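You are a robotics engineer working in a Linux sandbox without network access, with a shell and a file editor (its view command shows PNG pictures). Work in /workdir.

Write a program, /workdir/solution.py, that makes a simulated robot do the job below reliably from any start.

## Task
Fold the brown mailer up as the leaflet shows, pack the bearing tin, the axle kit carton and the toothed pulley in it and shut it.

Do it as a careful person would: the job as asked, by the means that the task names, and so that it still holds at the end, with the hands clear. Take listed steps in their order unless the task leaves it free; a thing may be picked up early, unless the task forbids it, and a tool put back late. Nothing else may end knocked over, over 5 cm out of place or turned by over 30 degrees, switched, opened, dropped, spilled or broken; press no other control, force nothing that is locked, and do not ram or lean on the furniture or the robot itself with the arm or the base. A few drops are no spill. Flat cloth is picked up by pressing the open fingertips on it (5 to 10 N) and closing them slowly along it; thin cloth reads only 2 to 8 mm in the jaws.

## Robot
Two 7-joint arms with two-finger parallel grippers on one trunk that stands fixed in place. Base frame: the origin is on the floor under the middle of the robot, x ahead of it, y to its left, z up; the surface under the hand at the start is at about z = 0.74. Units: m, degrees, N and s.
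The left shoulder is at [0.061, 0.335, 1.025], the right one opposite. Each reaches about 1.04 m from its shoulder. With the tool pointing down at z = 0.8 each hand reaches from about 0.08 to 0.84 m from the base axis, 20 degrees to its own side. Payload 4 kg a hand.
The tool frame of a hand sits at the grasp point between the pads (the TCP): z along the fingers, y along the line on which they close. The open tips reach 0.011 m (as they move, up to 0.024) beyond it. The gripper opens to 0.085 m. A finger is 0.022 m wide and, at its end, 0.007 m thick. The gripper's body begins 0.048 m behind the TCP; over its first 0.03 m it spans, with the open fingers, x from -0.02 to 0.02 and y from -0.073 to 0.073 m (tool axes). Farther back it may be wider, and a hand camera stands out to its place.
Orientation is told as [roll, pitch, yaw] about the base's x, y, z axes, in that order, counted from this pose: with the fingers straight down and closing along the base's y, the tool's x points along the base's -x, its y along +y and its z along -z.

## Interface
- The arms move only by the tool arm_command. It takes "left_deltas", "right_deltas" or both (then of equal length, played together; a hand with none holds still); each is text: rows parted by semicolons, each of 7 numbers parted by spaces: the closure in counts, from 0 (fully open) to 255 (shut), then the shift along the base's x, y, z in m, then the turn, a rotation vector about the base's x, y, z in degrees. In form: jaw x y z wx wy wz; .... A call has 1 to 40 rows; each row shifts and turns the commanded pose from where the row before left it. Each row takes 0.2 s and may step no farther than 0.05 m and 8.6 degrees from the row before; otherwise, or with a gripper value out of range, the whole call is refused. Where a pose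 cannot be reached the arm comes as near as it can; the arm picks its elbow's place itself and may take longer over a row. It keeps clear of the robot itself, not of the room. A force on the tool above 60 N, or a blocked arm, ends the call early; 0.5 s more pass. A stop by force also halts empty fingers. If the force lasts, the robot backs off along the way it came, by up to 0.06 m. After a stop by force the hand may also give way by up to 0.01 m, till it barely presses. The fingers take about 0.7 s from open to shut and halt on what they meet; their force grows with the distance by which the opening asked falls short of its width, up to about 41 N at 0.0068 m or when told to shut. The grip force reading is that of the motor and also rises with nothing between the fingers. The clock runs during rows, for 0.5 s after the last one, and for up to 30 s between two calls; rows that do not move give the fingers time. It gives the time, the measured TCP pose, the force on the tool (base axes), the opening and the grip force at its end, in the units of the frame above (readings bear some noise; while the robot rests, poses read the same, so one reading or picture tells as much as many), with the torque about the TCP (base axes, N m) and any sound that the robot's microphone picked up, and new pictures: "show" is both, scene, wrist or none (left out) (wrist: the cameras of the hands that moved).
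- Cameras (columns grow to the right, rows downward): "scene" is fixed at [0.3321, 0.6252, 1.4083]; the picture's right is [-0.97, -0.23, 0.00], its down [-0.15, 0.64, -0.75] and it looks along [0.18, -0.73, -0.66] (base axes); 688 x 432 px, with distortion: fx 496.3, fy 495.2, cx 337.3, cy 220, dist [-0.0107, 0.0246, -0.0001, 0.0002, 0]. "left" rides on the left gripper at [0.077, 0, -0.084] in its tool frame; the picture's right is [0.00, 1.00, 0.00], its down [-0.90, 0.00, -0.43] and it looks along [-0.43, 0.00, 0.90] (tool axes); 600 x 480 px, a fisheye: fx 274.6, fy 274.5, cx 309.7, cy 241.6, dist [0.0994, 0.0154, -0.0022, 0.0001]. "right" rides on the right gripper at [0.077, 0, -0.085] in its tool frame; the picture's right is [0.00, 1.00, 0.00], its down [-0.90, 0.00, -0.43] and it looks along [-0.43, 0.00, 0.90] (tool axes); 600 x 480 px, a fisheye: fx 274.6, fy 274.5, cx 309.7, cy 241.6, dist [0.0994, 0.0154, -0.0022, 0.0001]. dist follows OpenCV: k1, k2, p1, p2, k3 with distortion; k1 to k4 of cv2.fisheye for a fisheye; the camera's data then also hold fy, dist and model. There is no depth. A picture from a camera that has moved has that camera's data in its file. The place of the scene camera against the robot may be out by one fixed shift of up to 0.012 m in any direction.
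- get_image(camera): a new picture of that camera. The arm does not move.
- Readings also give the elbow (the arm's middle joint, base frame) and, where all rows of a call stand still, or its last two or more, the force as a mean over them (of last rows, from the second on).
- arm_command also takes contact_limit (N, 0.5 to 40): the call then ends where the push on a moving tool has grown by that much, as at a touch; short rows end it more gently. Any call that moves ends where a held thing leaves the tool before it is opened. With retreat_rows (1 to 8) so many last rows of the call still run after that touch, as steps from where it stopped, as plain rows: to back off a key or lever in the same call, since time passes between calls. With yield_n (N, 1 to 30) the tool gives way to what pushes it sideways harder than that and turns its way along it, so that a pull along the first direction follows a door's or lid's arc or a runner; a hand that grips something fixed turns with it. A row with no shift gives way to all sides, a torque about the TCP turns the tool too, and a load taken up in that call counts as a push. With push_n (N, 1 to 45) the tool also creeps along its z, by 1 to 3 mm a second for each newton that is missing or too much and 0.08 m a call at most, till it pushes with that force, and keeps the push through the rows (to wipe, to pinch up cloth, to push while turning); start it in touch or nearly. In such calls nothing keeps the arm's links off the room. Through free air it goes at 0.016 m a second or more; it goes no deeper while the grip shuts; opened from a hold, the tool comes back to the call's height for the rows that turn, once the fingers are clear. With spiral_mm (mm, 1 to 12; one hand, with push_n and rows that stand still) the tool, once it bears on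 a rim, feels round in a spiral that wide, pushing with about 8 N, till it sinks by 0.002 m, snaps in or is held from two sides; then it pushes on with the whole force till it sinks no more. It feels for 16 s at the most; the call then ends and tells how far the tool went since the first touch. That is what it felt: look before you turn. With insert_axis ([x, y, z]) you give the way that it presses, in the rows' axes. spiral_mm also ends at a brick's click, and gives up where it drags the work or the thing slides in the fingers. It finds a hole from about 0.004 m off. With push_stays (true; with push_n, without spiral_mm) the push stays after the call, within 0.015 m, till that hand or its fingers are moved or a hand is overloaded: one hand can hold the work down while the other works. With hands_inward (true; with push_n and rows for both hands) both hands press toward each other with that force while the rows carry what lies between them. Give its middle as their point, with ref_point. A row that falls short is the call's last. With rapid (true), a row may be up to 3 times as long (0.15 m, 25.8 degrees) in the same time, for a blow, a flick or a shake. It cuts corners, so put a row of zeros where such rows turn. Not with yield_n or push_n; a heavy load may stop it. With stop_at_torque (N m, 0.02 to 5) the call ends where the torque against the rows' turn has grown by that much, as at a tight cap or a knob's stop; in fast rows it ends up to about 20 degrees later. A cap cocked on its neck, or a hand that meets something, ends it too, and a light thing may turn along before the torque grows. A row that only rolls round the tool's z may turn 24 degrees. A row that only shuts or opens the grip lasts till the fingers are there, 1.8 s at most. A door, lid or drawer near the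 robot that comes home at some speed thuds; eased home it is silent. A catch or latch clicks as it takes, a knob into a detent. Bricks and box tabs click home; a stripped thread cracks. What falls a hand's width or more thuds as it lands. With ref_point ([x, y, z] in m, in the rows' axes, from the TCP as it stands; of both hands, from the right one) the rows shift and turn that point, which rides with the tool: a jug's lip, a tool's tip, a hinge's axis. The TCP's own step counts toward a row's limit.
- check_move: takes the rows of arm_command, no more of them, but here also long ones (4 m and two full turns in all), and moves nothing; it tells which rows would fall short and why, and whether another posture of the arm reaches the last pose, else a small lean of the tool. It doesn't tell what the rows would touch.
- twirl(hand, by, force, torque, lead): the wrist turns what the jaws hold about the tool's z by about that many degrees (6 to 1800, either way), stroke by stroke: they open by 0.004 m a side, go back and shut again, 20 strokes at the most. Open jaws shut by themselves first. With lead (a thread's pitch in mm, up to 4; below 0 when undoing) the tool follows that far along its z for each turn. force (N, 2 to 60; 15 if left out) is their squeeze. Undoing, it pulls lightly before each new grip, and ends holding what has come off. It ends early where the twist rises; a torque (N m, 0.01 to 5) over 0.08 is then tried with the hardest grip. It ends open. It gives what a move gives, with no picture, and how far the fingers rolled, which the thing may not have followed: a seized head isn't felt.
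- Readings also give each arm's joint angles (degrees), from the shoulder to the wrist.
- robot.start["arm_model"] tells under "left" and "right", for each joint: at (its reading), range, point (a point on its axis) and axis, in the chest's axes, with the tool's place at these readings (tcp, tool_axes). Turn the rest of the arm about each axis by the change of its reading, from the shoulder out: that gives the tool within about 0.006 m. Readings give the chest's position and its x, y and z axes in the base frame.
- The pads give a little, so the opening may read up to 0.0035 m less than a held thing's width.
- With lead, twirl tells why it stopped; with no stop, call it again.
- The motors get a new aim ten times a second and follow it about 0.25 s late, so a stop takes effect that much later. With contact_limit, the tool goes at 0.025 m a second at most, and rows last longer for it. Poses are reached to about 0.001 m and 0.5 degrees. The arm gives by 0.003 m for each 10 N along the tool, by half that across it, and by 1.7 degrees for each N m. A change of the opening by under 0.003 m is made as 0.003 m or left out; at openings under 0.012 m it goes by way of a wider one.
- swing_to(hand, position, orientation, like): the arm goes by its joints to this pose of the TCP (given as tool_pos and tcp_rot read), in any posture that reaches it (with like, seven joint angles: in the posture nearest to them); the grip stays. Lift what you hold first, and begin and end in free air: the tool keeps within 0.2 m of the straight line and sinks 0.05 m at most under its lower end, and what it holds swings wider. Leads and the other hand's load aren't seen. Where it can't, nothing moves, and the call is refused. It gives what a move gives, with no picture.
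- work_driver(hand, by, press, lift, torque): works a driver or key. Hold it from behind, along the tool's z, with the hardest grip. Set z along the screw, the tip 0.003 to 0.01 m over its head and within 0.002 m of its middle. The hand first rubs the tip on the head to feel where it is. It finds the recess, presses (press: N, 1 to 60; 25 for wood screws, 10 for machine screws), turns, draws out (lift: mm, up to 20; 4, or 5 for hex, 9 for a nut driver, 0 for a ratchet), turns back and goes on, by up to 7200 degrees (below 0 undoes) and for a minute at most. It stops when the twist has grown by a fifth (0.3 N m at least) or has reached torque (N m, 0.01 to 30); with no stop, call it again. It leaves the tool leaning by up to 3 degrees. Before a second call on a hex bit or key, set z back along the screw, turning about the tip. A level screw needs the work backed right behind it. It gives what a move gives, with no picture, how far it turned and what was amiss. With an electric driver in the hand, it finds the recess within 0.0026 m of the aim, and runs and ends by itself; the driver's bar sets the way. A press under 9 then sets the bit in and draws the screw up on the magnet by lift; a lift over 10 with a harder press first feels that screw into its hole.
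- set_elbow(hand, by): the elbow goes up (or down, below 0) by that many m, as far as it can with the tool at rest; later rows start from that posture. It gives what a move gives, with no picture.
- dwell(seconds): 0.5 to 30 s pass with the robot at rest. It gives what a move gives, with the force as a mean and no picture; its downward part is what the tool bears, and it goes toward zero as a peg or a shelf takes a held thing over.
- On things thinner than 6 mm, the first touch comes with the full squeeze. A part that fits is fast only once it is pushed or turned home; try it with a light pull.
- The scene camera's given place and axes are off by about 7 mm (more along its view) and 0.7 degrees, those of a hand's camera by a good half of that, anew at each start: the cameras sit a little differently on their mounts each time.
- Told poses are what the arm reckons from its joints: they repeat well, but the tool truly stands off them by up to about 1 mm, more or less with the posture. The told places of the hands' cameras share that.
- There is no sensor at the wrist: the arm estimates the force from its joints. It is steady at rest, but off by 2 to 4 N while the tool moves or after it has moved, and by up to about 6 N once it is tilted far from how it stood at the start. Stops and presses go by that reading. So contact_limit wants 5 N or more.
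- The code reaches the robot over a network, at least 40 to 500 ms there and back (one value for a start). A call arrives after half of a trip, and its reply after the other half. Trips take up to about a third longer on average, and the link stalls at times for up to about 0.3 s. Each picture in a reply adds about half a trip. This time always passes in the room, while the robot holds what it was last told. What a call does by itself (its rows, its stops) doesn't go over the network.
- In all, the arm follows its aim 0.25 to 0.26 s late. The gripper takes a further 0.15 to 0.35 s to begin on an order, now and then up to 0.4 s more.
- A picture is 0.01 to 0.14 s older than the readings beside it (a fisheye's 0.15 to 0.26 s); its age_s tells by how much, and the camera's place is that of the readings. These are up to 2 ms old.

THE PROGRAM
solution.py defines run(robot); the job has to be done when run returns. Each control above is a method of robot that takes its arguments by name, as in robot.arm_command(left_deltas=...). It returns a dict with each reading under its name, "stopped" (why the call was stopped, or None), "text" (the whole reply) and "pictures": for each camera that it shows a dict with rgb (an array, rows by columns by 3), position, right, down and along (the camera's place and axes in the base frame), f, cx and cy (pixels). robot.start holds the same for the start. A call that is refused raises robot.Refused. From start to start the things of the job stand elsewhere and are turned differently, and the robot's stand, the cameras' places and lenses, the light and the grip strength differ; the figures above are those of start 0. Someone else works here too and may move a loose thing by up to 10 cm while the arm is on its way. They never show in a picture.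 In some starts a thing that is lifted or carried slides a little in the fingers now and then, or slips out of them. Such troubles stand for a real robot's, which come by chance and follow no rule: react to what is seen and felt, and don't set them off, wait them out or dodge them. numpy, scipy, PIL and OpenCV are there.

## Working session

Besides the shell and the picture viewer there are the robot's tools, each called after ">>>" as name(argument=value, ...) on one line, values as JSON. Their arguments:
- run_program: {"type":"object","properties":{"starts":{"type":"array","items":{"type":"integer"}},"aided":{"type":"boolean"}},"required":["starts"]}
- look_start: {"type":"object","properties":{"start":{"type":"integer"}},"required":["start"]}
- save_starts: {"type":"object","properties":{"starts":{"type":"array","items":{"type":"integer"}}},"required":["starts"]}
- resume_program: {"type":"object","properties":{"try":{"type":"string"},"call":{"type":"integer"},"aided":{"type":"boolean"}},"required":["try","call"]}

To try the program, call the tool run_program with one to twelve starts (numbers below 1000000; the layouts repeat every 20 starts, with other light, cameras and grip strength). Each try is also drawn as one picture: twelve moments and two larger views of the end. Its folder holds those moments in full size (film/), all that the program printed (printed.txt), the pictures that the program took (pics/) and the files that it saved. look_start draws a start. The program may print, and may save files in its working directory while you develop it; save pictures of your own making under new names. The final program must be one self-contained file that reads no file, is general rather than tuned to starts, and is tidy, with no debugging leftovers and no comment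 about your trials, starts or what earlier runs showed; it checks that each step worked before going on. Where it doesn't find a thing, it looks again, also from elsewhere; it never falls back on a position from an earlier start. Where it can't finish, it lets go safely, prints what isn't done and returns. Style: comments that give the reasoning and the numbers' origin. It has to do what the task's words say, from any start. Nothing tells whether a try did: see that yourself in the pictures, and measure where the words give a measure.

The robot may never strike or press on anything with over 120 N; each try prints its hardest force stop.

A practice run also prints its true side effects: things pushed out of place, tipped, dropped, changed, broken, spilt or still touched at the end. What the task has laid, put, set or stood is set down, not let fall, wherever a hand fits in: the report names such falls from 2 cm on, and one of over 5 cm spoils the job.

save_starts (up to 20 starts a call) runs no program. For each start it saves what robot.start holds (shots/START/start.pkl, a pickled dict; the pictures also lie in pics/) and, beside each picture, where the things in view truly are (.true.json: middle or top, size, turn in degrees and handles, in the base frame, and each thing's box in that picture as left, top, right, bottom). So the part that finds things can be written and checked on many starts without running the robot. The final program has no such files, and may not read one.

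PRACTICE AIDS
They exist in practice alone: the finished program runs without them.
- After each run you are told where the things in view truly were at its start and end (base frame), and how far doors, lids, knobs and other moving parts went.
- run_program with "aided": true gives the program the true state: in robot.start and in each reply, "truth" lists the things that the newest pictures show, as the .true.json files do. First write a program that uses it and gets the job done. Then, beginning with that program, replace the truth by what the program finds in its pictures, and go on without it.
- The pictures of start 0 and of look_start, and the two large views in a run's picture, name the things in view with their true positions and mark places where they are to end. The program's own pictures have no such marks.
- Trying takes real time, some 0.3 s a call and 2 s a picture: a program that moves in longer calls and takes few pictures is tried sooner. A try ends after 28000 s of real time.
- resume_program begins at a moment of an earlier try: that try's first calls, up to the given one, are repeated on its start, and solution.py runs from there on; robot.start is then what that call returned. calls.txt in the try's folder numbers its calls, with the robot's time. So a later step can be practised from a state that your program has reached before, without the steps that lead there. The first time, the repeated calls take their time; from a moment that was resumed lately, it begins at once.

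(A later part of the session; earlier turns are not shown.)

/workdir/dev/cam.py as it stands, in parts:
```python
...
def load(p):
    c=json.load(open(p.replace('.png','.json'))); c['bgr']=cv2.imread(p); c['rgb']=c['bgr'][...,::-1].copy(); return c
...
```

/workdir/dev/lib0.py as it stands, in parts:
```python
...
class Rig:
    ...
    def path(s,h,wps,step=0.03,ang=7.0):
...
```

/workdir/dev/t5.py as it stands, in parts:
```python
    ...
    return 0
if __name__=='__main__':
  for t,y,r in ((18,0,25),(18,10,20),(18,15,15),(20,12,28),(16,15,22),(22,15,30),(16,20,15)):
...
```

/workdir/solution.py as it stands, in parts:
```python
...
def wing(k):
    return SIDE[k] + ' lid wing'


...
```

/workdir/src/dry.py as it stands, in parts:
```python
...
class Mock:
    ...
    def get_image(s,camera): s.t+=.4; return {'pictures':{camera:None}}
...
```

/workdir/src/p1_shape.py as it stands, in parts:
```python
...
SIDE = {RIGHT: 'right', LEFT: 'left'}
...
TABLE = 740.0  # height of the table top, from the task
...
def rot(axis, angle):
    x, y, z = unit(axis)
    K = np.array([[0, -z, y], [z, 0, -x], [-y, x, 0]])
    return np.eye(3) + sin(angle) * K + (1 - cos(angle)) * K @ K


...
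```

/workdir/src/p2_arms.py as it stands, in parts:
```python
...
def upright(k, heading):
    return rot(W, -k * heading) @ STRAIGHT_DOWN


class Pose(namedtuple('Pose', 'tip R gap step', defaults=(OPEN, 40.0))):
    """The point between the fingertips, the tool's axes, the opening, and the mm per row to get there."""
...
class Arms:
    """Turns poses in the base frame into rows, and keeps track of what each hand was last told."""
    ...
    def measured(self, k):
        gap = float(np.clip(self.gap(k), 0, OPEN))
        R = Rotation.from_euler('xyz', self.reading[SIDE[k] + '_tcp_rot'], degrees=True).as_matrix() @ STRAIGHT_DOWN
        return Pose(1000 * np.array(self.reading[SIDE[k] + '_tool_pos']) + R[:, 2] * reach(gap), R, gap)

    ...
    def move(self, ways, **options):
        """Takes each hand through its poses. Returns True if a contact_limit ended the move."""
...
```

View /workdir/runs/028_start10/film.png

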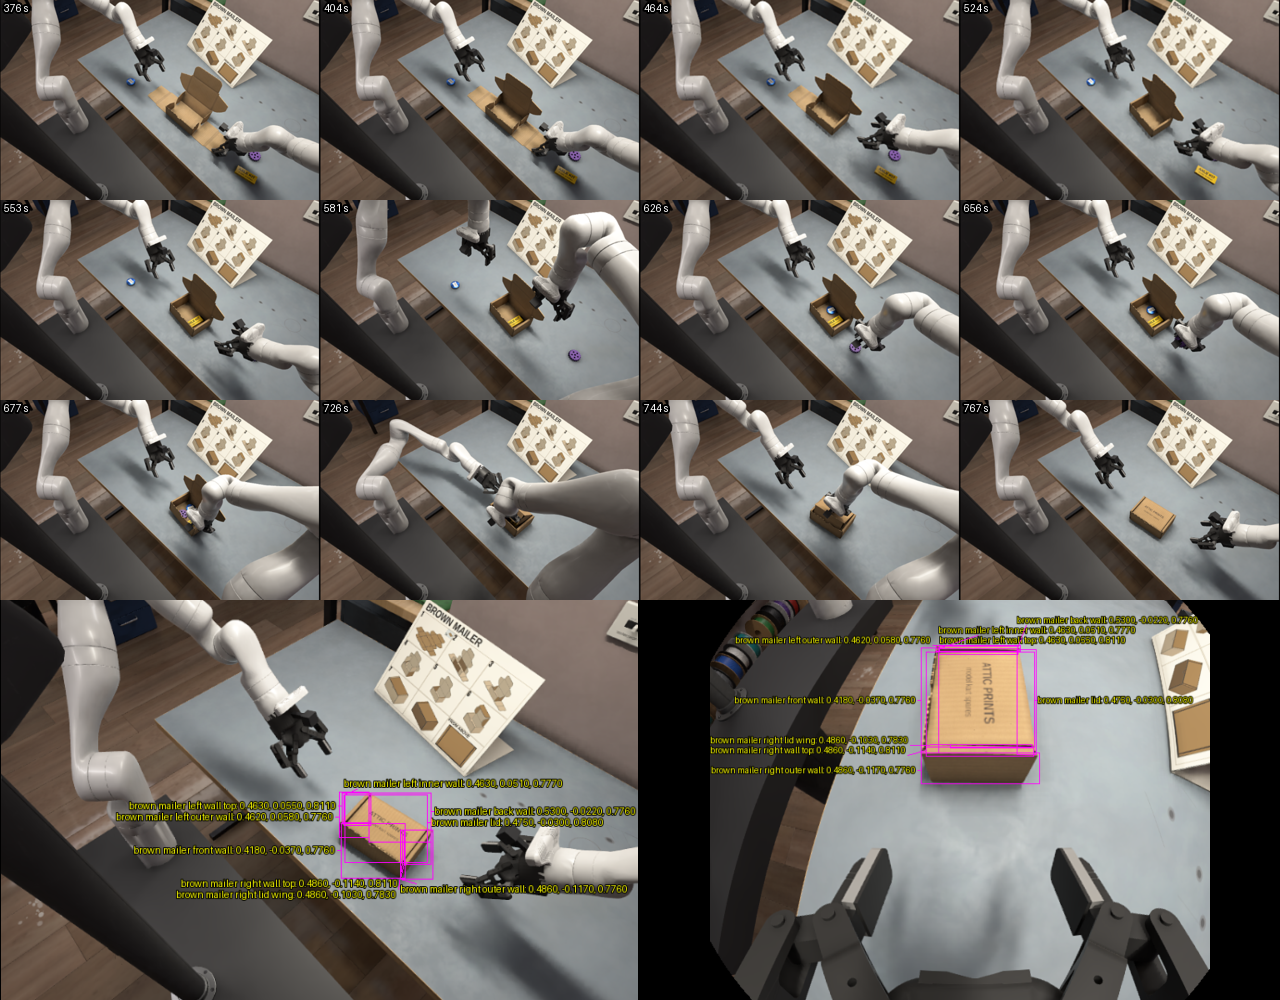

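```bash
cd /workdir
cp solution.py src/good_028.py; ls runs/028_start10/pics | wc -l; grep -n "" runs/028_start10/calls.txt | sed -n 240,330p | awk '{printf "%s %s %s | ", $1,$2,substr($4,1,3)}'; python - <<'EOF'
import pickle,glob
for f in sorted(glob.glob('/workdir/runs/028_start10/look_*.pkl')):
    try:
        d=pickle.load(open(f,'rb')); print(f[-7:-4],d['tag'],end='; ')
    except Exception as e: print(f,e); break
EOF
```

```text
264
240:240 533.4 arm | 241:241 534.6 arm | 242:242 537.4 arm | 243:243 537.6 get | 244:244 538.0 get | 245:245 538.4 get | 246:246 543.3 arm | 247:247 546.5 arm | 248:248 550.7 arm | 249:249 551.0 get | 250:250 551.4 get | 251:251 551.8 get | 252:252 552.1 get | 253:253 552.6 get | 254:254 553.0 get | 255:255 556.7 arm | 256:256 556.9 get | 257:257 558.0 arm | 258:258 559.6 arm | 259:259 561.2 arm | 260:260 562.3 arm | 261:261 563.9 arm | 262:262 566.4 arm | 263:263 566.7 get | 264:264 567.1 get | 265:265 567.5 get | 266:266 571.8 arm | 267:267 572.1 get | 268:268 572.5 get | 269:269 572.9 get | 270:270 573.3 get | 271:271 573.7 get | 272:272 574.1 get | 273:273 575.6 arm | 274:274 579.8 arm | 275:275 580.1 get | 276:276 580.5 get | 277:277 580.9 get | 278:278 584.8 arm | 279:279 588.3 arm | 280:280 588.6 get | 281:281 589.9 arm | 282:282 591.4 arm | 283:283 593.0 arm | 284:284 594.1 arm | 285:285 597.5 arm | 286:286 597.8 get | 287:287 598.2 get | 288:288 598.6 get | 289:289 603.5 arm | 290:290 606.2 arm | 291:291 610.6 arm | 292:292 610.9 get | 293:293 611.3 get | 294:294 611.7 get | 295:295 612.1 get | 296:296 612.5 get | 297:297 612.9 get | 298:298 616.0 arm | 299:299 616.2 get | 300:300 617.3 arm | 301:301 618.9 arm | 302:302 620.5 arm | 303:303 621.6 arm | 304:304 624.4 arm | 305:305 625.3 arm | 306:306 625.6 get | 307:307 626.0 get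 | 308:308 626.4 get | 309:309 630.1 arm | 310:310 630.4 get | 311:311 630.8 get | 312:312 631.1 get | 313:313 631.6 get | 314:314 632.0 get | 315:315 632.4 get | 316:316 633.9 arm | 317:317 638.0 arm | 318:318 638.3 get | 319:319 638.7 get | 320:320 639.1 get | 321:321 643.0 arm | 322:322 646.0 arm | 323:323 646.3 get | 324:324 647.4 arm | 325:325 648.9 arm | 326:326 650.7 arm | 327:327 651.9 arm | 328:328 654.9 arm | 329:329 655.1 get | 330:330 655.5 get | 000 ; 001 hold_down; 002 true_back_wall; 003 roll_side; 004 take_front_wall<roll_side; 005 roll_side; 006 roll_side; 007 roll_side; 008 take_front_wall<roll_side; 009 roll_side; 010 roll_side; 011 follow_item<pick; 012 pack; 013 pack; 014 sees_inside<pack; 015 follow_item<pick; 016 pack; 017 pack; 018 sees_inside<pack; 019 tour<search; 020 follow_item<pick; 021 pack; 022 pack; 023 sees_inside<pack; 024 follow_item<pick; 025 pack; 026 pack; 027 sees_inside<pack; 028 tour<search; 029 follow_item<pick; 030 pack; 031 pack; 032 sees_inside<pack; 033 shut; 034 shut; 035 shut; 036 shut; 037 shut; 038 close_lid<shut; 039 close_lid<shut; 040 close_lid<shut; 041 close_lid<shut; 042 close_lid<shut; 043 close_lid<shut; 044 close_lid<shut; 045 close_lid<shut; 046 close_lid<shut; 
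```

```bash
cd /workdir; cat > dev/looks.py <<'EOF'
"""sheet of look_NNN.pkl pictures: looks.py out cols scale run:n:k ..."""
import sys,pickle,cv2,numpy as np
def sheet(ims,out,cols,sc):
    T=[]
    for name,a in ims:
        a=cv2.resize(a,(int(600*sc),int(a.shape[0]*600*sc/a.shape[1])),interpolation=cv2.INTER_AREA)
        b=np.zeros((int(480*sc),int(600*sc),3),np.uint8); b[:a.shape[0]]=a[:b.shape[0]]
        cv2.putText(b,name,(3,14),0,0.45,(0,255,255),1); T.append(b)
    while len(T)%cols: T.append(T[0]*0)
    cv2.imwrite(out,np.vstack([np.hstack(T[i:i+cols]) for i in range(0,len(T),cols)]))
if __name__=='__main__':
    import glob
    ims=[]
    for s in sys.argv[4:]:
        r,n,k=s.split(':'); d=pickle.load(open(glob.glob('/workdir/runs/%03d_*/look_%03d.pkl'%(int(r),int(n)))[0],'rb'))
        ims.append((s,dict(d['pics'])[int(k)]['rgb'][...,::-1]))
    sheet(ims,sys.argv[1],int(sys.argv[2]),float(sys.argv[3]))
EOF
python dev/looks.py /tmp/a.png 3 0.85 28:3:1 28:3:-1 28:3:0 28:32:1 28:32:-1 28:46:-1; python -c "
import pickle
d=pickle.load(open('/workdir/runs/028_start10/look_003.pkl','rb')); print({k:(v if k!='rgb' else v.shape) for k,v in d['pics'][0][1].items()})"
```

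```text
{'position': array([ 0.4601, -0.208 ,  1.0009]), 'right': array([ 1.0e+00, -8.0e-04,  2.5e-03]), 'down': array([ 1.000e-04, -9.379e-01, -3.468e-01]), 'along': array([ 0.0027,  0.3468, -0.9379]), 'f': 274.6, 'cx': 309.7, 'cy': 241.6, 'fy': 274.5, 'dist': array([ 0.0994,  0.0154, -0.0022,  0.0001]), 'model': 'fisheye', 'age_s': 0.226, 'rgb': (480, 600, 3)}
```

View /tmp/a.png

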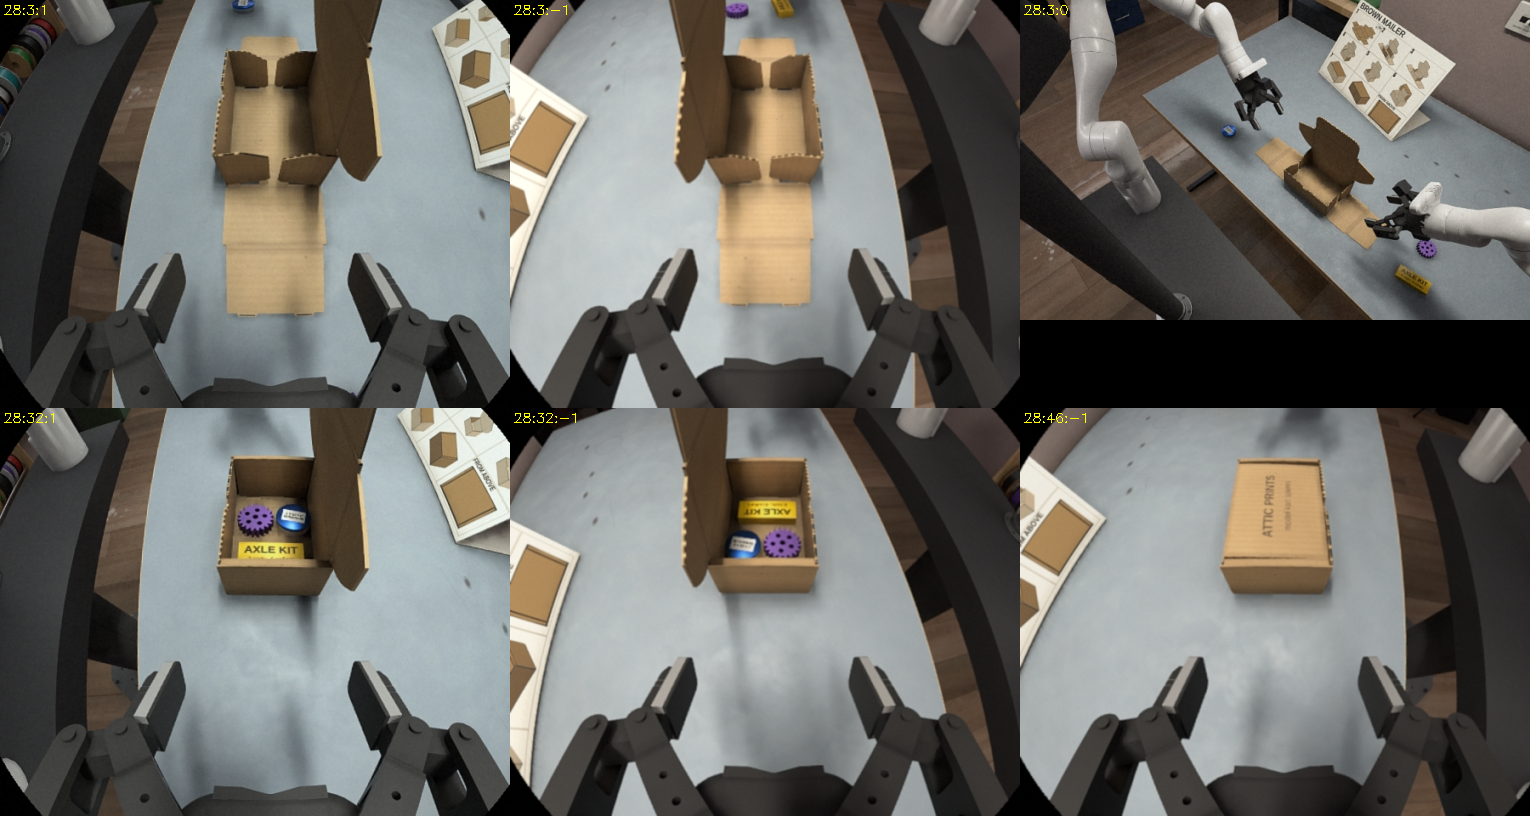

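```bash
cd /workdir/src; cat > x2.py <<'EOF'
def run(robot):
    arms = Arms(robot); out = [(k, robot.start['pictures'][SIDE[k]]) for k in SIDE] + [(0, robot.start['pictures']['scene'])]; T = {}
    meas = [arms.measured(k) for k in SIDE] + [None]
    for t in robot.start.get('truth', []): T[t['name']] = t
    for x, y, z, heading, lean in ((500, 170, 250, 180, 0), (460, 230, 200, 90, 40)):
        poses = {k: Pose(np.array([x, -k * y, TABLE + z]), rot(U, k * lean) @ upright(k, heading)) for k in SIDE}
        arms.move({k: [pose, pose] for k, pose in poses.items()})
        for k in SIDE:
            r = robot.get_image(camera=SIDE[k]); out.append((k, r['pictures'][SIDE[k]])); meas.append(arms.measured(k))
            for t in r.get('truth', []): T[t['name']] = t
    pickle.dump(dict(pics=out, T=T, meas=[m and tuple(m) for m in meas], start={k: v for k, v in robot.start.items() if k != 'pictures'}), open('tour.pkl', 'wb'))
EOF
(cat p1_shape.py p2_arms.py; echo "import pickle"; cat x2.py) > ../solution.py; python -c "
import sys; sys.path.insert(0,'/workdir')
from solution import *
for k in SIDE: print(k,(rot(U,k*40)@upright(k,90)).round(2).T)"
```

```text
1 [[-0.    0.77  0.64]
 [ 1.    0.    0.  ]
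 [ 0.    0.64 -0.77]]
-1 [[-0.   -0.77  0.64]
 [-1.    0.   -0.  ]
 [ 0.   -0.64 -0.77]]
```

>>> run_program(starts=[20,21,22,23,24,25,26,27,28,29,30,31], aided=true)

```text
start 20: the program crashed; ended at 3 s after 1 calls; force stops 0; side effects: none; picture: runs/029_start20/film.png
truly, at the start (base frame, m): brown mailer middle [0.5, -0.044, 0.741], turned -119.0 degrees; bearing tin middle [0.428, 0.243, 0.748], turned -124.0 degrees; brown mailer inside top [0.503, -0.046, 0.743], turned -119.0 degrees; axle kit carton middle [0.413, -0.395, 0.748], turned -98.0 degrees; toothed pulley middle [0.521, -0.378, 0.748], turned -81.0 degrees; brown mailer left outer wall middle [0.56, 0.064, 0.741], turned to -0.0 degrees (shut 90.0, open 0.0); brown mailer left wall top middle [0.579, 0.097, 0.741], turned to 0.0 degrees (shut 90.0, open 0.0); brown mailer left front ear middle [0.476, 0.096, 0.741], turned to -0.0 degrees (shut 90.0, open 0.0); brown mailer left back ear middle [0.632, 0.008, 0.741], turned to 0.0 degrees (shut 90.0, open 0.0); brown mailer left inner wall middle [0.597, 0.129, 0.741], turned to 0.0 degrees (shut 90.0, open 0.0); brown mailer front wall middle [0.421, 0.001, 0.741], turned to 0.0 degrees (shut 90.0, open 0.0); brown mailer right lid wing middle [0.606, -0.222, 0.741], turned to 0.0 degrees (shut 90.0, open 0.0); brown mailer back wall middle [0.579, -0.088, 0.741], turned to -0.0 degrees (shut 90.0, open 0.0); brown mailer left lid wing middle [0.707, -0.043, 0.741], turned to 0.0 degrees (shut 90.0, open 0.0); brown mailer right back ear middle [0.524, -0.184, 0.741], turned to 0.0 degrees (shut 90.0, open 0.0); brown mailer lid middle [0.657, -0.132, 0.741], turned to -0.0 degrees (shut 90.0, open 0.0)
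truly, at the end (base frame, m): brown mailer middle [0.5, -0.044, 0.741], turned -119.0 degrees; bearing tin middle [0.428, 0.243, 0.748], turned -124.0 degrees; brown mailer inside top [0.503, -0.046, 0.743], turned -119.0 degrees; axle kit carton middle [0.413, -0.395, 0.748], turned -98.0 degrees; toothed pulley middle [0.521, -0.378, 0.748], turned -81.0 degrees; brown mailer right lid wing middle [0.606, -0.222, 0.741], turned to 0.0 degrees (shut 90.0, open 0.0); brown mailer left outer wall middle [0.56, 0.064, 0.741], turned to -0.0 degrees (shut 90.0, open 0.0); brown mailer left front ear middle [0.476, 0.096, 0.741], turned to -0.0 degrees (shut 90.0, open 0.0); brown mailer left wall top middle [0.579, 0.097, 0.741], turned to 0.0 degrees (shut 90.0, open 0.0); brown mailer right back ear middle [0.524, -0.184, 0.741], turned to 0.0 degrees (shut 90.0, open 0.0); brown mailer left inner wall middle [0.597, 0.129, 0.741], turned to 0.0 degrees (shut 90.0, open 0.0); brown mailer right inner wall middle [0.402, -0.216, 0.741], turned to 0.0 degrees (shut 90.0, open 0.0); brown mailer left back ear middle [0.632, 0.008, 0.741], turned to 0.0 degrees (shut 90.0, open 0.0); brown mailer front wall middle [0.421, 0.001, 0.741], turned to 0.0 degrees (shut 90.0, open 0.0); brown mailer right wall top middle [0.421, -0.184, 0.741], turned to 0.0 degrees (shut 90.0, open 0.0); brown mailer right outer wall middle [0.439, -0.151, 0.741], turned to -0.0 degrees (shut 90.0, open 0.0)
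truly, parts that move: brown mailer left outer wall turns from 90 (shut) to 0 (open) degrees: -0 at the start, -0 to -0 on the way, -0 at the end; brown mailer left wall top turns from 90 (shut) to 0 (open) degrees: 0 at the start, 0 to 0 on the way, 0 at the end; brown mailer left front ear turns from 90 (shut) to 0 (open) degrees: -0 at the start, -0 to -0 on the way, -0 at the end; brown mailer left back ear turns from 90 (shut) to 0 (open) degrees: 0 at the start, 0 to 0 on the way, 0 at the end; brown mailer left inner wall turns from 90 (shut) to 0 (open) degrees: 0 at the start, 0 to 0 on the way, 0 at the end; brown mailer front wall turns from 90 (shut) to 0 (open) degrees: 0 at the start, 0 to 0 on the way, 0 at the end; brown mailer right lid wing turns from 90 (shut) to 0 (open) degrees: 0 at the start, 0 to 0 on the way, 0 at the end; brown mailer back wall turns from 90 (shut) to 0 (open) degrees: -0 at the start, -0 to -0 on the way, -0 at the end
Traceback (most recent call last):
  File "solution.py", line 330, in run
    arms.move({k: [pose, pose] for k, pose in poses.items()})
    ~~~~~~~~~^^^^^^^^^^^^^^^^^^^^^^^^^^^^^^^^^^^^^^^^^^^^^^^^
  File "solution.py", line 318, in move
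    raise Trouble('a move ended early: ' + why)
<run_path>.Trouble: a move ended early: out of reach

start 21: the program ran to its end; ended at 10 s after 6 calls; force stops 0; side effects: none; picture: runs/029_start21/film.png
truly, at the start (base frame, m): brown mailer middle [0.428, 0.007, 0.741], turned -82.0 degrees; bearing tin middle [0.405, 0.327, 0.748], turned -68.0 degrees; brown mailer inside top [0.432, 0.007, 0.743], turned -82.0 degrees; axle kit carton middle [0.383, -0.326, 0.748], turned -92.0 degrees; toothed pulley middle [0.452, -0.285, 0.748], turned -103.0 degrees; brown mailer right inner wall middle [0.454, -0.19, 0.741], turned to 0.0 degrees (shut 90.0, open 0.0); brown mailer right wall top middle [0.449, -0.153, 0.741], turned to 0.0 degrees (shut 90.0, open 0.0); brown mailer left back ear middle [0.502, 0.128, 0.741], turned to 0.0 degrees (shut 90.0, open 0.0); brown mailer right outer wall middle [0.444, -0.115, 0.741], turned to -0.0 degrees (shut 90.0, open 0.0); brown mailer right back ear middle [0.531, -0.091, 0.741], turned to 0.0 degrees (shut 90.0, open 0.0); brown mailer left lid wing middle [0.593, 0.132, 0.741], turned to 0.0 degrees (shut 90.0, open 0.0); brown mailer left wall top middle [0.406, 0.166, 0.741], turned to 0.0 degrees (shut 90.0, open 0.0); brown mailer left outer wall middle [0.411, 0.128, 0.741], turned to -0.0 degrees (shut 90.0, open 0.0); brown mailer left inner wall middle [0.401, 0.203, 0.741], turned to 0.0 degrees (shut 90.0, open 0.0); brown mailer right front ear middle [0.353, -0.115, 0.741], turned to -0.0 degrees (shut 90.0, open 0.0); brown mailer back wall middle [0.518, 0.019, 0.741], turned to -0.0 degrees (shut 90.0, open 0.0)
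truly, at the end (base frame, m): brown mailer middle [0.428, 0.007, 0.741], turned -82.0 degrees; bearing tin middle [0.405, 0.327, 0.748], turned -68.0 degrees; brown mailer inside top [0.432, 0.007, 0.743], turned -82.0 degrees; axle kit carton middle [0.383, -0.326, 0.748], turned -92.0 degrees; toothed pulley middle [0.452, -0.285, 0.748], turned -103.0 degrees; brown mailer right inner wall middle [0.454, -0.19, 0.741], turned to 0.0 degrees (shut 90.0, open 0.0); brown mailer left inner wall middle [0.401, 0.203, 0.741], turned to 0.0 degrees (shut 90.0, open 0.0); brown mailer right wall top middle [0.449, -0.153, 0.741], turned to 0.0 degrees (shut 90.0, open 0.0); brown mailer left wall top middle [0.406, 0.166, 0.741], turned to 0.0 degrees (shut 90.0, open 0.0); brown mailer left back ear middle [0.502, 0.128, 0.741], turned to 0.0 degrees (shut 90.0, open 0.0); brown mailer left outer wall middle [0.411, 0.128, 0.741], turned to -0.0 degrees (shut 90.0, open 0.0); brown mailer right outer wall middle [0.444, -0.115, 0.741], turned to -0.0 degrees (shut 90.0, open 0.0); brown mailer right front ear middle [0.353, -0.115, 0.741], turned to -0.0 degrees (shut 90.0, open 0.0); brown mailer right back ear middle [0.531, -0.091, 0.741], turned to 0.0 degrees (shut 90.0, open 0.0); brown mailer left lid wing middle [0.593, 0.132, 0.741], turned to 0.0 degrees (shut 90.0, open 0.0); brown mailer left front ear middle [0.324, 0.104, 0.741], turned to -0.0 degrees (shut 90.0, open 0.0)
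truly, parts that move: brown mailer right inner wall turns from 90 (shut) to 0 (open) degrees: 0 at the start, 0 to 0 on the way, 0 at the end; brown mailer right wall top turns from 90 (shut) to 0 (open) degrees: 0 at the start, 0 to 0 on the way, 0 at the end; brown mailer left back ear turns from 90 (shut) to 0 (open) degrees: 0 at the start, 0 to 0 on the way, 0 at the end; brown mailer right outer wall turns from 90 (shut) to 0 (open) degrees: -0 at the start, -0 to -0 on the way, -0 at the end; brown mailer right back ear turns from 90 (shut) to 0 (open) degrees: 0 at the start, 0 to 0 on the way, 0 at the end; brown mailer left lid wing turns from 90 (shut) to 0 (open) degrees: 0 at the start, 0 to 0 on the way, 0 at the end; brown mailer left wall top turns from 90 (shut) to 0 (open) degrees: 0 at the start, 0 to 0 on the way, 0 at the end; brown mailer left outer wall turns from 90 (shut) to 0 (open) degrees: -0 at the start, -0 to -0 on the way, -0 at the end

start 22: the program ran to its end; ended at 9 s after 6 calls; force stops 0; side effects: none; picture: runs/029_start22/film.png
truly, at the start (base frame, m): brown mailer middle [0.481, 0.004, 0.741], turned -150.0 degrees; bearing tin middle [0.411, 0.342, 0.748], turned -89.0 degrees; brown mailer inside top [0.483, 0.0, 0.743], turned -150.0 degrees; axle kit carton middle [0.368, -0.309, 0.748], turned 84.0 degrees; toothed pulley middle [0.45, -0.322, 0.748], turned -100.0 degrees; brown mailer left front ear middle [0.533, 0.136, 0.741], turned to -0.0 degrees (shut 90.0, open 0.0); brown mailer front wall middle [0.436, 0.083, 0.741], turned to 0.0 degrees (shut 90.0, open 0.0); brown mailer left outer wall middle [0.588, 0.065, 0.741], turned to -0.0 degrees (shut 90.0, open 0.0);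 brown mailer left wall top middle [0.621, 0.084, 0.741], turned to 0.0 degrees (shut 90.0, open 0.0); brown mailer left inner wall middle [0.653, 0.102, 0.741], turned to 0.0 degrees (shut 90.0, open 0.0); brown mailer right lid wing middle [0.482, -0.204, 0.741], turned to 0.0 degrees (shut 90.0, open 0.0); brown mailer right front ear middle [0.341, 0.027, 0.741], turned to -0.0 degrees (shut 90.0, open 0.0); brown mailer left back ear middle [0.622, -0.019, 0.741], turned to 0.0 degrees (shut 90.0, open 0.0); brown mailer right back ear middle [0.43, -0.129, 0.741], turned to 0.0 degrees (shut 90.0, open 0.0); brown mailer tuck flap middle [0.614, -0.227, 0.741], turned to -0.0 degrees (shut 90.0, open 0.0); brown mailer back wall middle [0.527, -0.075, 0.741], turned to -0.0 degrees (shut 90.0, open 0.0)
truly, at the end (base frame, m): brown mailer middle [0.481, 0.004, 0.741], turned -150.0 degrees; bearing tin middle [0.411, 0.342, 0.748], turned -89.0 degrees; brown mailer inside top [0.483, 0.0, 0.743], turned -150.0 degrees; axle kit carton middle [0.368, -0.309, 0.748], turned 84.0 degrees; toothed pulley middle [0.45, -0.322, 0.748], turned -100.0 degrees; brown mailer right lid wing middle [0.482, -0.204, 0.741], turned to 0.0 degrees (shut 90.0, open 0.0); brown mailer right back ear middle [0.43, -0.129, 0.741], turned to 0.0 degrees (shut 90.0, open 0.0); brown mailer left front ear middle [0.533, 0.136, 0.741], turned to -0.0 degrees (shut 90.0, open 0.0); brown mailer lid middle [0.571, -0.153, 0.741], turned to -0.0 degrees (shut 90.0, open 0.0); brown mailer tuck flap middle [0.614, -0.227, 0.741], turned to -0.0 degrees (shut 90.0, open 0.0); brown mailer front wall middle [0.436, 0.083, 0.741], turned to 0.0 degrees (shut 90.0, open 0.0); brown mailer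 back wall middle [0.527, -0.075, 0.741], turned to -0.0 degrees (shut 90.0, open 0.0); brown mailer right outer wall middle [0.375, -0.057, 0.741], turned to -0.0 degrees (shut 90.0, open 0.0); brown mailer right wall top middle [0.342, -0.076, 0.741], turned to 0.0 degrees (shut 90.0, open 0.0); brown mailer right inner wall middle [0.309, -0.094, 0.741], turned to 0.0 degrees (shut 90.0, open 0.0); brown mailer left outer wall middle [0.588, 0.065, 0.741], turned to -0.0 degrees (shut 90.0, open 0.0)
truly, parts that move: brown mailer left front ear turns from 90 (shut) to 0 (open) degrees: -0 at the start, -0 to -0 on the way, -0 at the end; brown mailer front wall turns from 90 (shut) to 0 (open) degrees: 0 at the start, 0 to 0 on the way, 0 at the end; brown mailer left outer wall turns from 90 (shut) to 0 (open) degrees: -0 at the start, -0 to -0 on the way, -0 at the end; brown mailer left wall top turns from 90 (shut) to 0 (open) degrees: 0 at the start, 0 to 0 on the way, 0 at the end; brown mailer left inner wall turns from 90 (shut) to 0 (open) degrees: 0 at the start, 0 to 0 on the way, 0 at the end; brown mailer right lid wing turns from 90 (shut) to 0 (open) degrees: 0 at the start, 0 to 0 on the way, 0 at the end; brown mailer right front ear turns from 90 (shut) to 0 (open) degrees: -0 at the start, -0 to -0 on the way, -0 at the end; brown mailer left back ear turns from 90 (shut) to 0 (open) degrees: 0 at the start, 0 to 0 on the way, 0 at the end

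start 23: the program ran to its end; ended at 10 s after 6 calls; force stops 0; side effects: none; picture: runs/029_start23/film.png
truly, at the start (base frame, m): brown mailer middle [0.493, 0.085, 0.741], turned -62.0 degrees; bearing tin middle [0.465, 0.377, 0.748], turned -74.0 degrees; brown mailer inside top [0.496, 0.087, 0.743], turned -62.0 degrees; axle kit carton middle [0.469, -0.22, 0.748], turned -49.0 degrees; toothed pulley middle [0.568, -0.25, 0.748], turned -108.0 degrees; brown mailer right front ear middle [0.467, -0.055, 0.741], turned to -0.0 degrees (shut 90.0, open 0.0); brown mailer right wall top middle [0.57, -0.057, 0.741], turned to 0.0 degrees (shut 90.0, open 0.0); brown mailer right outer wall middle [0.551, -0.023, 0.741], turned to -0.0 degrees (shut 90.0, open 0.0); brown mailer right inner wall middle [0.587, -0.089, 0.741], turned to 0.0 degrees (shut 90.0, open 0.0); brown mailer left outer wall middle [0.434, 0.193, 0.741], turned to -0.0 degrees (shut 90.0, open 0.0); brown mailer left wall top middle [0.416, 0.226, 0.741], turned to 0.0 degrees (shut 90.0, open 0.0); brown mailer front wall middle [0.413, 0.041, 0.741], turned to 0.0 degrees (shut 90.0, open 0.0); brown mailer left inner wall middle [0.398, 0.259, 0.741], turned to 0.0 degrees (shut 90.0, open 0.0); brown mailer left front ear middle [0.362, 0.139, 0.741], turned to -0.0 degrees (shut 90.0, open 0.0); brown mailer left back ear middle [0.519, 0.224, 0.741], turned to 0.0 degrees (shut 90.0, open 0.0); brown mailer back wall middle [0.573, 0.128, 0.741], turned to -0.0 degrees (shut 90.0, open 0.0)
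truly, at the end (base frame, m): brown mailer middle [0.493, 0.085, 0.741], turned -62.0 degrees; bearing tin middle [0.465, 0.377, 0.748], turned -74.0 degrees; brown mailer inside top [0.496, 0.087, 0.743], turned -62.0 degrees; axle kit carton middle [0.469, -0.22, 0.748], turned -49.0 degrees; toothed pulley middle [0.568, -0.25, 0.748], turned -108.0 degrees; brown mailer left wall top middle [0.416, 0.226, 0.741], turned to 0.0 degrees (shut 90.0, open 0.0); brown mailer left outer wall middle [0.434, 0.193, 0.741], turned to -0.0 degrees (shut 90.0, open 0.0); brown mailer left back ear middle [0.519, 0.224, 0.741], turned to 0.0 degrees (shut 90.0, open 0.0); brown mailer left inner wall middle [0.398, 0.259, 0.741], turned to 0.0 degrees (shut 90.0, open 0.0); brown mailer left front ear middle [0.362, 0.139, 0.741], turned to -0.0 degrees (shut 90.0, open 0.0); brown mailer left lid wing middle [0.602, 0.261, 0.741], turned to 0.0 degrees (shut 90.0, open 0.0); brown mailer back wall middle [0.573, 0.128, 0.741], turned to -0.0 degrees (shut 90.0, open 0.0); brown mailer right front ear middle [0.467, -0.055, 0.741], turned to -0.0 degrees (shut 90.0, open 0.0); brown mailer right inner wall middle [0.587, -0.089, 0.741], turned to 0.0 degrees (shut 90.0, open 0.0); brown mailer front wall middle [0.413, 0.041, 0.741], turned to 0.0 degrees (shut 90.0, open 0.0); brown mailer lid middle [0.651, 0.171, 0.741], turned to -0.0 degrees (shut 90.0, open 0.0)
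truly, parts that move: brown mailer right front ear turns from 90 (shut) to 0 (open) degrees: -0 at the start, -0 to -0 on the way, -0 at the end; brown mailer right wall top turns from 90 (shut) to 0 (open) degrees: 0 at the start, 0 to 0 on the way, 0 at the end; brown mailer right outer wall turns from 90 (shut) to 0 (open) degrees: -0 at the start, -0 to -0 on the way, -0 at the end; brown mailer right inner wall turns from 90 (shut) to 0 (open) degrees: 0 at the start, 0 to 0 on the way, 0 at the end; brown mailer left outer wall turns from 90 (shut) to 0 (open) degrees: -0 at the start, -0 to -0 on the way, -0 at the end; brown mailer left wall top turns from 90 (shut) to 0 (open) degrees: 0 at the start, 0 to 0 on the way, 0 at the end; brown mailer front wall turns from 90 (shut) to 0 (open) degrees: 0 at the start, 0 to 0 on the way, 0 at the end; brown mailer left inner wall turns from 90 (shut) to 0 (open) degrees: 0 at the start, 0 to 0 on the way, 0 at the end

start 24: the program ran to its end; ended at 9 s after 6 calls; force stops 0; side effects: none; picture: runs/029_start24/film.png
truly, at the start (base frame, m): brown mailer middle [0.435, 0.016, 0.741], turned -5.0 degrees; bearing tin middle [0.354, 0.375, 0.748], turned -66.0 degrees; brown mailer inside top [0.435, 0.02, 0.743], turned -5.0 degrees; axle kit carton middle [0.318, -0.217, 0.748], turned 109.0 degrees; toothed pulley middle [0.406, -0.261, 0.748], turned -117.0 degrees; brown mailer right front ear middle [0.538, -0.083, 0.741], turned to -0.0 degrees (shut 90.0, open 0.0); brown mailer front wall middle [0.428, -0.075, 0.741], turned to 0.0 degrees (shut 90.0, open 0.0); brown mailer tuck flap middle [0.456, 0.281, 0.741], turned to -0.0 degrees (shut 90.0, open 0.0);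 brown mailer lid middle [0.45, 0.196, 0.741], turned to -0.0 degrees (shut 90.0, open 0.0); brown mailer right lid wing middle [0.552, 0.187, 0.741], turned to 0.0 degrees (shut 90.0, open 0.0); brown mailer back wall middle [0.442, 0.107, 0.741], turned to -0.0 degrees (shut 90.0, open 0.0); brown mailer left lid wing middle [0.347, 0.204, 0.741], turned to 0.0 degrees (shut 90.0, open 0.0); brown mailer right back ear middle [0.552, 0.096, 0.741], turned to 0.0 degrees (shut 90.0, open 0.0); brown mailer left front ear middle [0.318, -0.065, 0.741], turned to -0.0 degrees (shut 90.0, open 0.0); brown mailer right outer wall middle [0.558, 0.006, 0.741], turned to -0.0 degrees (shut 90.0, open 0.0); brown mailer right wall top middle [0.595, 0.003, 0.741], turned to 0.0 degrees (shut 90.0, open 0.0)
truly, at the end (base frame, m): brown mailer middle [0.435, 0.016, 0.741], turned -5.0 degrees; bearing tin middle [0.354, 0.375, 0.748], turned -66.0 degrees; brown mailer inside top [0.435, 0.02, 0.743], turned -5.0 degrees; axle kit carton middle [0.318, -0.217, 0.748], turned 109.0 degrees; toothed pulley middle [0.406, -0.261, 0.748], turned -117.0 degrees; brown mailer lid middle [0.45, 0.196, 0.741], turned to -0.0 degrees (shut 90.0, open 0.0); brown mailer tuck flap middle [0.456, 0.281, 0.741], turned to -0.0 degrees (shut 90.0, open 0.0); brown mailer right lid wing middle [0.552, 0.187, 0.741], turned to 0.0 degrees (shut 90.0, open 0.0); brown mailer left lid wing middle [0.347, 0.204, 0.741], turned to 0.0 degrees (shut 90.0, open 0.0); brown mailer back wall middle [0.442, 0.107, 0.741], turned to -0.0 degrees (shut 90.0, open 0.0); brown mailer front wall middle [0.428, -0.075, 0.741], turned to 0.0 degrees (shut 90.0, open 0.0); brown mailer right back ear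 middle [0.552, 0.096, 0.741], turned to 0.0 degrees (shut 90.0, open 0.0); brown mailer right front ear middle [0.538, -0.083, 0.741], turned to -0.0 degrees (shut 90.0, open 0.0); brown mailer left back ear middle [0.333, 0.114, 0.741], turned to 0.0 degrees (shut 90.0, open 0.0); brown mailer left front ear middle [0.318, -0.065, 0.741], turned to -0.0 degrees (shut 90.0, open 0.0); brown mailer right outer wall middle [0.558, 0.006, 0.741], turned to -0.0 degrees (shut 90.0, open 0.0)
truly, parts that move: brown mailer right front ear turns from 90 (shut) to 0 (open) degrees: -0 at the start, -0 to -0 on the way, -0 at the end; brown mailer front wall turns from 90 (shut) to 0 (open) degrees: 0 at the start, 0 to 0 on the way, 0 at the end; brown mailer tuck flap turns from 90 (shut) to 0 (open) degrees: -0 at the start, -0 to -0 on the way, -0 at the end; brown mailer lid turns from 90 (shut) to 0 (open) degrees: -0 at the start, -0 to -0 on the way, -0 at the end; brown mailer right lid wing turns from 90 (shut) to 0 (open) degrees: 0 at the start, 0 to 0 on the way, 0 at the end; brown mailer back wall turns from 90 (shut) to 0 (open) degrees: -0 at the start, -0 to -0 on the way, -0 at the end; brown mailer left lid wing turns from 90 (shut) to 0 (open) degrees: 0 at the start, 0 to 0 on the way, 0 at the end; brown mailer right back ear turns from 90 (shut) to 0 (open) degrees: 0 at the start, 0 to 0 on the way, 0 at the end

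start 25: the program ran to its end; ended at 11 s after 6 calls; force stops 0; side effects: none; picture: runs/029_start25/film.png
truly, at the start (base frame, m): brown mailer middle [0.524, 0.109, 0.741], turned -156.0 degrees; bearing tin middle [0.456, 0.397, 0.748], turned -64.0 degrees; brown mailer inside top [0.526, 0.105, 0.743], turned -156.0 degrees; axle kit carton middle [0.396, -0.254, 0.748], turned 134.0 degrees; toothed pulley middle [0.505, -0.194, 0.748], turned -82.0 degrees; brown mailer left front ear middle [0.588, 0.236, 0.741], turned to -0.0 degrees (shut 90.0, open 0.0); brown mailer front wall middle [0.487, 0.192, 0.741], turned to 0.0 degrees (shut 90.0, open 0.0); brown mailer right lid wing middle [0.504, -0.098, 0.741], turned to 0.0 degrees (shut 90.0, open 0.0); brown mailer left outer wall middle [0.637, 0.159, 0.741], turned to -0.0 degrees (shut 90.0, open 0.0); brown mailer right back ear middle [0.46, -0.018, 0.741], turned to 0.0 degrees (shut 90.0, open 0.0); brown mailer left wall top middle [0.671, 0.175, 0.741], turned to 0.0 degrees (shut 90.0, open 0.0); brown mailer right front ear middle [0.387, 0.146, 0.741], turned to -0.0 degrees (shut 90.0, open 0.0); brown mailer left inner wall middle [0.705, 0.19, 0.741], turned to 0.0 degrees (shut 90.0, open 0.0); brown mailer lid middle [0.598, -0.056, 0.741], turned to -0.0 degrees (shut 90.0, open 0.0); brown mailer tuck flap middle [0.633, -0.134, 0.741], turned to -0.0 degrees (shut 90.0, open 0.0); brown mailer right inner wall middle [0.343, 0.028, 0.741], turned to 0.0 degrees (shut 90.0, open 0.0)
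truly, at the end (base frame, m): brown mailer middle [0.524, 0.109, 0.741], turned -156.0 degrees; bearing tin middle [0.456, 0.397, 0.748], turned -64.0 degrees; brown mailer inside top [0.526, 0.105, 0.743], turned -156.0 degrees; axle kit carton middle [0.396, -0.254, 0.748], turned 134.0 degrees; toothed pulley middle [0.505, -0.194, 0.748], turned -82.0 degrees; brown mailer front wall middle [0.487, 0.192, 0.741], turned to 0.0 degrees (shut 90.0, open 0.0); brown mailer right front ear middle [0.387, 0.146, 0.741], turned to -0.0 degrees (shut 90.0, open 0.0); brown mailer left front ear middle [0.588, 0.236, 0.741], turned to -0.0 degrees (shut 90.0, open 0.0); brown mailer right lid wing middle [0.504, -0.098, 0.741], turned to 0.0 degrees (shut 90.0, open 0.0); brown mailer right outer wall middle [0.412, 0.059, 0.741], turned to -0.0 degrees (shut 90.0, open 0.0); brown mailer left outer wall middle [0.637, 0.159, 0.741], turned to -0.0 degrees (shut 90.0, open 0.0); brown mailer tuck flap middle [0.633, -0.134, 0.741], turned to -0.0 degrees (shut 90.0, open 0.0); brown mailer right wall top middle [0.377, 0.043, 0.741], turned to 0.0 degrees (shut 90.0, open 0.0); brown mailer right back ear middle [0.46, -0.018, 0.741], turned to 0.0 degrees (shut 90.0, open 0.0); brown mailer left wall top middle [0.671, 0.175, 0.741], turned to 0.0 degrees (shut 90.0, open 0.0); brown mailer lid middle [0.598, -0.056, 0.741], turned to -0.0 degrees (shut 90.0, open 0.0)
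truly, parts that move: brown mailer left front ear turns from 90 (shut) to 0 (open) degrees: -0 at the start, -0 to -0 on the way, -0 at the end; brown mailer front wall turns from 90 (shut) to 0 (open) degrees: 0 at the start, 0 to 0 on the way, 0 at the end; brown mailer right lid wing turns from 90 (shut) to 0 (open) degrees: 0 at the start, 0 to 0 on the way, 0 at the end; brown mailer left outer wall turns from 90 (shut) to 0 (open) degrees: -0 at the start, -0 to -0 on the way, -0 at the end; brown mailer right back ear turns from 90 (shut) to 0 (open) degrees: 0 at the start, 0 to 0 on the way, 0 at the end; brown mailer left wall top turns from 90 (shut) to 0 (open) degrees: 0 at the start, 0 to 0 on the way, 0 at the end; brown mailer right front ear turns from 90 (shut) to 0 (open) degrees: -0 at the start, -0 to -0 on the way, -0 at the end; brown mailer left inner wall turns from 90 (shut) to 0 (open) degrees: 0 at the start, 0 to 0 on the way, 0 at the end

start 26: the program ran to its end; ended at 10 s after 6 calls; force stops 0; side effects: none; picture: runs/029_start26/film.png
truly, at the start (base frame, m): brown mailer middle [0.514, -0.091, 0.741], turned -119.0 degrees; bearing tin middle [0.473, 0.263, 0.748], turned -96.0 degrees; brown mailer inside top [0.517, -0.093, 0.743], turned -119.0 degrees; axle kit carton middle [0.485, -0.393, 0.748], turned 66.0 degrees; toothed pulley middle [0.585, -0.37, 0.748], turned -58.0 degrees; brown mailer left front ear middle [0.489, 0.049, 0.741], turned to -0.0 degrees (shut 90.0, open 0.0); brown mailer left inner wall middle [0.611, 0.082, 0.741], turned to 0.0 degrees (shut 90.0, open 0.0); brown mailer left wall top middle [0.592, 0.049, 0.741], turned to 0.0 degrees (shut 90.0, open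 0.0); brown mailer left outer wall middle [0.574, 0.016, 0.741], turned to -0.0 degrees (shut 90.0, open 0.0); brown mailer right back ear middle [0.538, -0.231, 0.741], turned to 0.0 degrees (shut 90.0, open 0.0); brown mailer right lid wing middle [0.621, -0.269, 0.741], turned to 0.0 degrees (shut 90.0, open 0.0); brown mailer right inner wall middle [0.417, -0.264, 0.741], turned to 0.0 degrees (shut 90.0, open 0.0); brown mailer right wall top middle [0.435, -0.231, 0.741], turned to 0.0 degrees (shut 90.0, open 0.0); brown mailer front wall middle [0.434, -0.047, 0.741], turned to 0.0 degrees (shut 90.0, open 0.0); brown mailer left back ear middle [0.646, -0.039, 0.741], turned to 0.0 degrees (shut 90.0, open 0.0); brown mailer right outer wall middle [0.453, -0.198, 0.741], turned to -0.0 degrees (shut 90.0, open 0.0)
truly, at the end (base frame, m): brown mailer middle [0.514, -0.091, 0.741], turned -119.0 degrees; bearing tin middle [0.473, 0.263, 0.748], turned -96.0 degrees; brown mailer inside top [0.517, -0.093, 0.743], turned -119.0 degrees; axle kit carton middle [0.485, -0.393, 0.748], turned 66.0 degrees; toothed pulley middle [0.585, -0.37, 0.748], turned -58.0 degrees; brown mailer right wall top middle [0.435, -0.231, 0.741], turned to 0.0 degrees (shut 90.0, open 0.0); brown mailer right outer wall middle [0.453, -0.198, 0.741], turned to -0.0 degrees (shut 90.0, open 0.0); brown mailer right inner wall middle [0.417, -0.264, 0.741], turned to 0.0 degrees (shut 90.0, open 0.0); brown mailer right back ear middle [0.538, -0.231, 0.741], turned to 0.0 degrees (shut 90.0, open 0.0); brown mailer right front ear middle [0.381, -0.143, 0.741], turned to -0.0 degrees (shut 90.0, open 0.0); brown mailer right lid wing middle [0.621, -0.269, 0.741], turned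 to 0.0 degrees (shut 90.0, open 0.0); brown mailer back wall middle [0.593, -0.136, 0.741], turned to -0.0 degrees (shut 90.0, open 0.0); brown mailer left front ear middle [0.489, 0.049, 0.741], turned to -0.0 degrees (shut 90.0, open 0.0); brown mailer front wall middle [0.434, -0.047, 0.741], turned to 0.0 degrees (shut 90.0, open 0.0); brown mailer left inner wall middle [0.611, 0.082, 0.741], turned to 0.0 degrees (shut 90.0, open 0.0); brown mailer lid middle [0.671, -0.179, 0.741], turned to -0.0 degrees (shut 90.0, open 0.0)
truly, parts that move: brown mailer left front ear turns from 90 (shut) to 0 (open) degrees: -0 at the start, -0 to -0 on the way, -0 at the end; brown mailer left inner wall turns from 90 (shut) to 0 (open) degrees: 0 at the start, 0 to 0 on the way, 0 at the end; brown mailer left wall top turns from 90 (shut) to 0 (open) degrees: 0 at the start, 0 to 0 on the way, 0 at the end; brown mailer left outer wall turns from 90 (shut) to 0 (open) degrees: -0 at the start, -0 to -0 on the way, -0 at the end; brown mailer right back ear turns from 90 (shut) to 0 (open) degrees: 0 at the start, 0 to 0 on the way, 0 at the end; brown mailer right lid wing turns from 90 (shut) to 0 (open) degrees: 0 at the start, 0 to 0 on the way, 0 at the end; brown mailer right inner wall turns from 90 (shut) to 0 (open) degrees: 0 at the start, 0 to 0 on the way, 0 at the end; brown mailer right wall top turns from 90 (shut) to 0 (open) degrees: 0 at the start, 0 to 0 on the way, 0 at the end

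start 27: the program crashed; ended at 3 s after 1 calls; force stops 0; side effects: none; picture: runs/029_start27/film.png
truly, at the start (base frame, m): brown mailer middle [0.452, 0.142, 0.741], turned -68.0 degrees; bearing tin middle [0.41, 0.399, 0.748], turned -59.0 degrees; brown mailer inside top [0.456, 0.144, 0.743], turned -68.0 degrees; axle kit carton middle [0.356, -0.185, 0.748], turned -6.0 degrees; toothed pulley middle [0.479, -0.206, 0.748], turned -67.0 degrees; brown mailer left lid wing middle [0.581, 0.305, 0.741], turned to 0.0 degrees (shut 90.0, open 0.0); brown mailer left back ear middle [0.494, 0.278, 0.741], turned to 0.0 degrees (shut 90.0, open 0.0); brown mailer lid middle [0.619, 0.21, 0.741], turned to -0.0 degrees (shut 90.0, open 0.0); brown mailer right inner wall middle [0.526, -0.041, 0.741], turned to 0.0 degrees (shut 90.0, open 0.0); brown mailer right wall top middle [0.512, -0.007, 0.741], turned to 0.0 degrees (shut 90.0, open 0.0); brown mailer right front ear middle [0.41, 0.007, 0.741], turned to -0.0 degrees (shut 90.0, open 0.0); brown mailer right outer wall middle [0.498, 0.028, 0.741], turned to -0.0 degrees (shut 90.0, open 0.0); brown mailer left wall top middle [0.392, 0.291, 0.741], turned to 0.0 degrees (shut 90.0, open 0.0); brown mailer tuck flap middle [0.699, 0.242, 0.741], turned to -0.0 degrees (shut 90.0, open 0.0); brown mailer back wall middle [0.536, 0.176, 0.741], turned to -0.0 degrees (shut 90.0, open 0.0); brown mailer left outer wall middle [0.406, 0.256, 0.741], turned to 0.0 degrees (shut 90.0, open 0.0)
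truly, at the end (base frame, m): brown mailer middle [0.452, 0.142, 0.741], turned -68.0 degrees; bearing tin middle [0.41, 0.399, 0.748], turned -59.0 degrees; brown mailer inside top [0.456, 0.144, 0.743], turned -68.0 degrees; axle kit carton middle [0.356, -0.185, 0.748], turned -6.0 degrees; toothed pulley middle [0.479, -0.206, 0.748], turned -67.0 degrees; brown mailer left lid wing middle [0.581, 0.305, 0.741], turned to 0.0 degrees (shut 90.0, open 0.0); brown mailer left back ear middle [0.494, 0.278, 0.741], turned to 0.0 degrees (shut 90.0, open 0.0); brown mailer lid middle [0.619, 0.21, 0.741], turned to -0.0 degrees (shut 90.0, open 0.0); brown mailer back wall middle [0.536, 0.176, 0.741], turned to -0.0 degrees (shut 90.0, open 0.0); brown mailer right inner wall middle [0.526, -0.041, 0.741], turned to 0.0 degrees (shut 90.0, open 0.0); brown mailer left outer wall middle [0.406, 0.256, 0.741], turned to 0.0 degrees (shut 90.0, open 0.0); brown mailer left wall top middle [0.392, 0.291, 0.741], turned to 0.0 degrees (shut 90.0, open 0.0); brown mailer right wall top middle [0.512, -0.007, 0.741], turned to 0.0 degrees (shut 90.0, open 0.0); brown mailer left inner wall middle [0.378, 0.326, 0.741], turned to 0.0 degrees (shut 90.0, open 0.0); brown mailer right front ear middle [0.41, 0.007, 0.741], turned to -0.0 degrees (shut 90.0, open 0.0); brown mailer tuck flap middle [0.699, 0.242, 0.741], turned to -0.0 degrees (shut 90.0, open 0.0)
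truly, parts that move: brown mailer left lid wing turns from 90 (shut) to 0 (open) degrees: 0 at the start, 0 to 0 on the way, 0 at the end; brown mailer left back ear turns from 90 (shut) to 0 (open) degrees: 0 at the start, 0 to 0 on the way, 0 at the end; brown mailer lid turns from 90 (shut) to 0 (open) degrees: -0 at the start, -0 to -0 on the way, -0 at the end; brown mailer right inner wall turns from 90 (shut) to 0 (open) degrees: 0 at the start, 0 to 0 on the way, 0 at the end; brown mailer right wall top turns from 90 (shut) to 0 (open) degrees: 0 at the start, 0 to 0 on the way, 0 at the end; brown mailer right front ear turns from 90 (shut) to 0 (open) degrees: -0 at the start, -0 to -0 on the way, -0 at the end; brown mailer right outer wall turns from 90 (shut) to 0 (open) degrees: -0 at the start, -0 to -0 on the way, -0 at the end; brown mailer left wall top turns from 90 (shut) to 0 (open) degrees: 0 at the start, 0 to 0 on the way, 0 at the end
Traceback (most recent call last):
  File "solution.py", line 330, in run
    arms.move({k: [pose, pose] for k, pose in poses.items()})
    ~~~~~~~~~^^^^^^^^^^^^^^^^^^^^^^^^^^^^^^^^^^^^^^^^^^^^^^^^
  File "solution.py", line 318, in move
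    raise Trouble('a move ended early: ' + why)
<run_path>.Trouble: a move ended early: out of reach

start 28: the program crashed; ended at 3 s after 1 calls; force stops 0; side effects: none; picture: runs/029_start28/film.png
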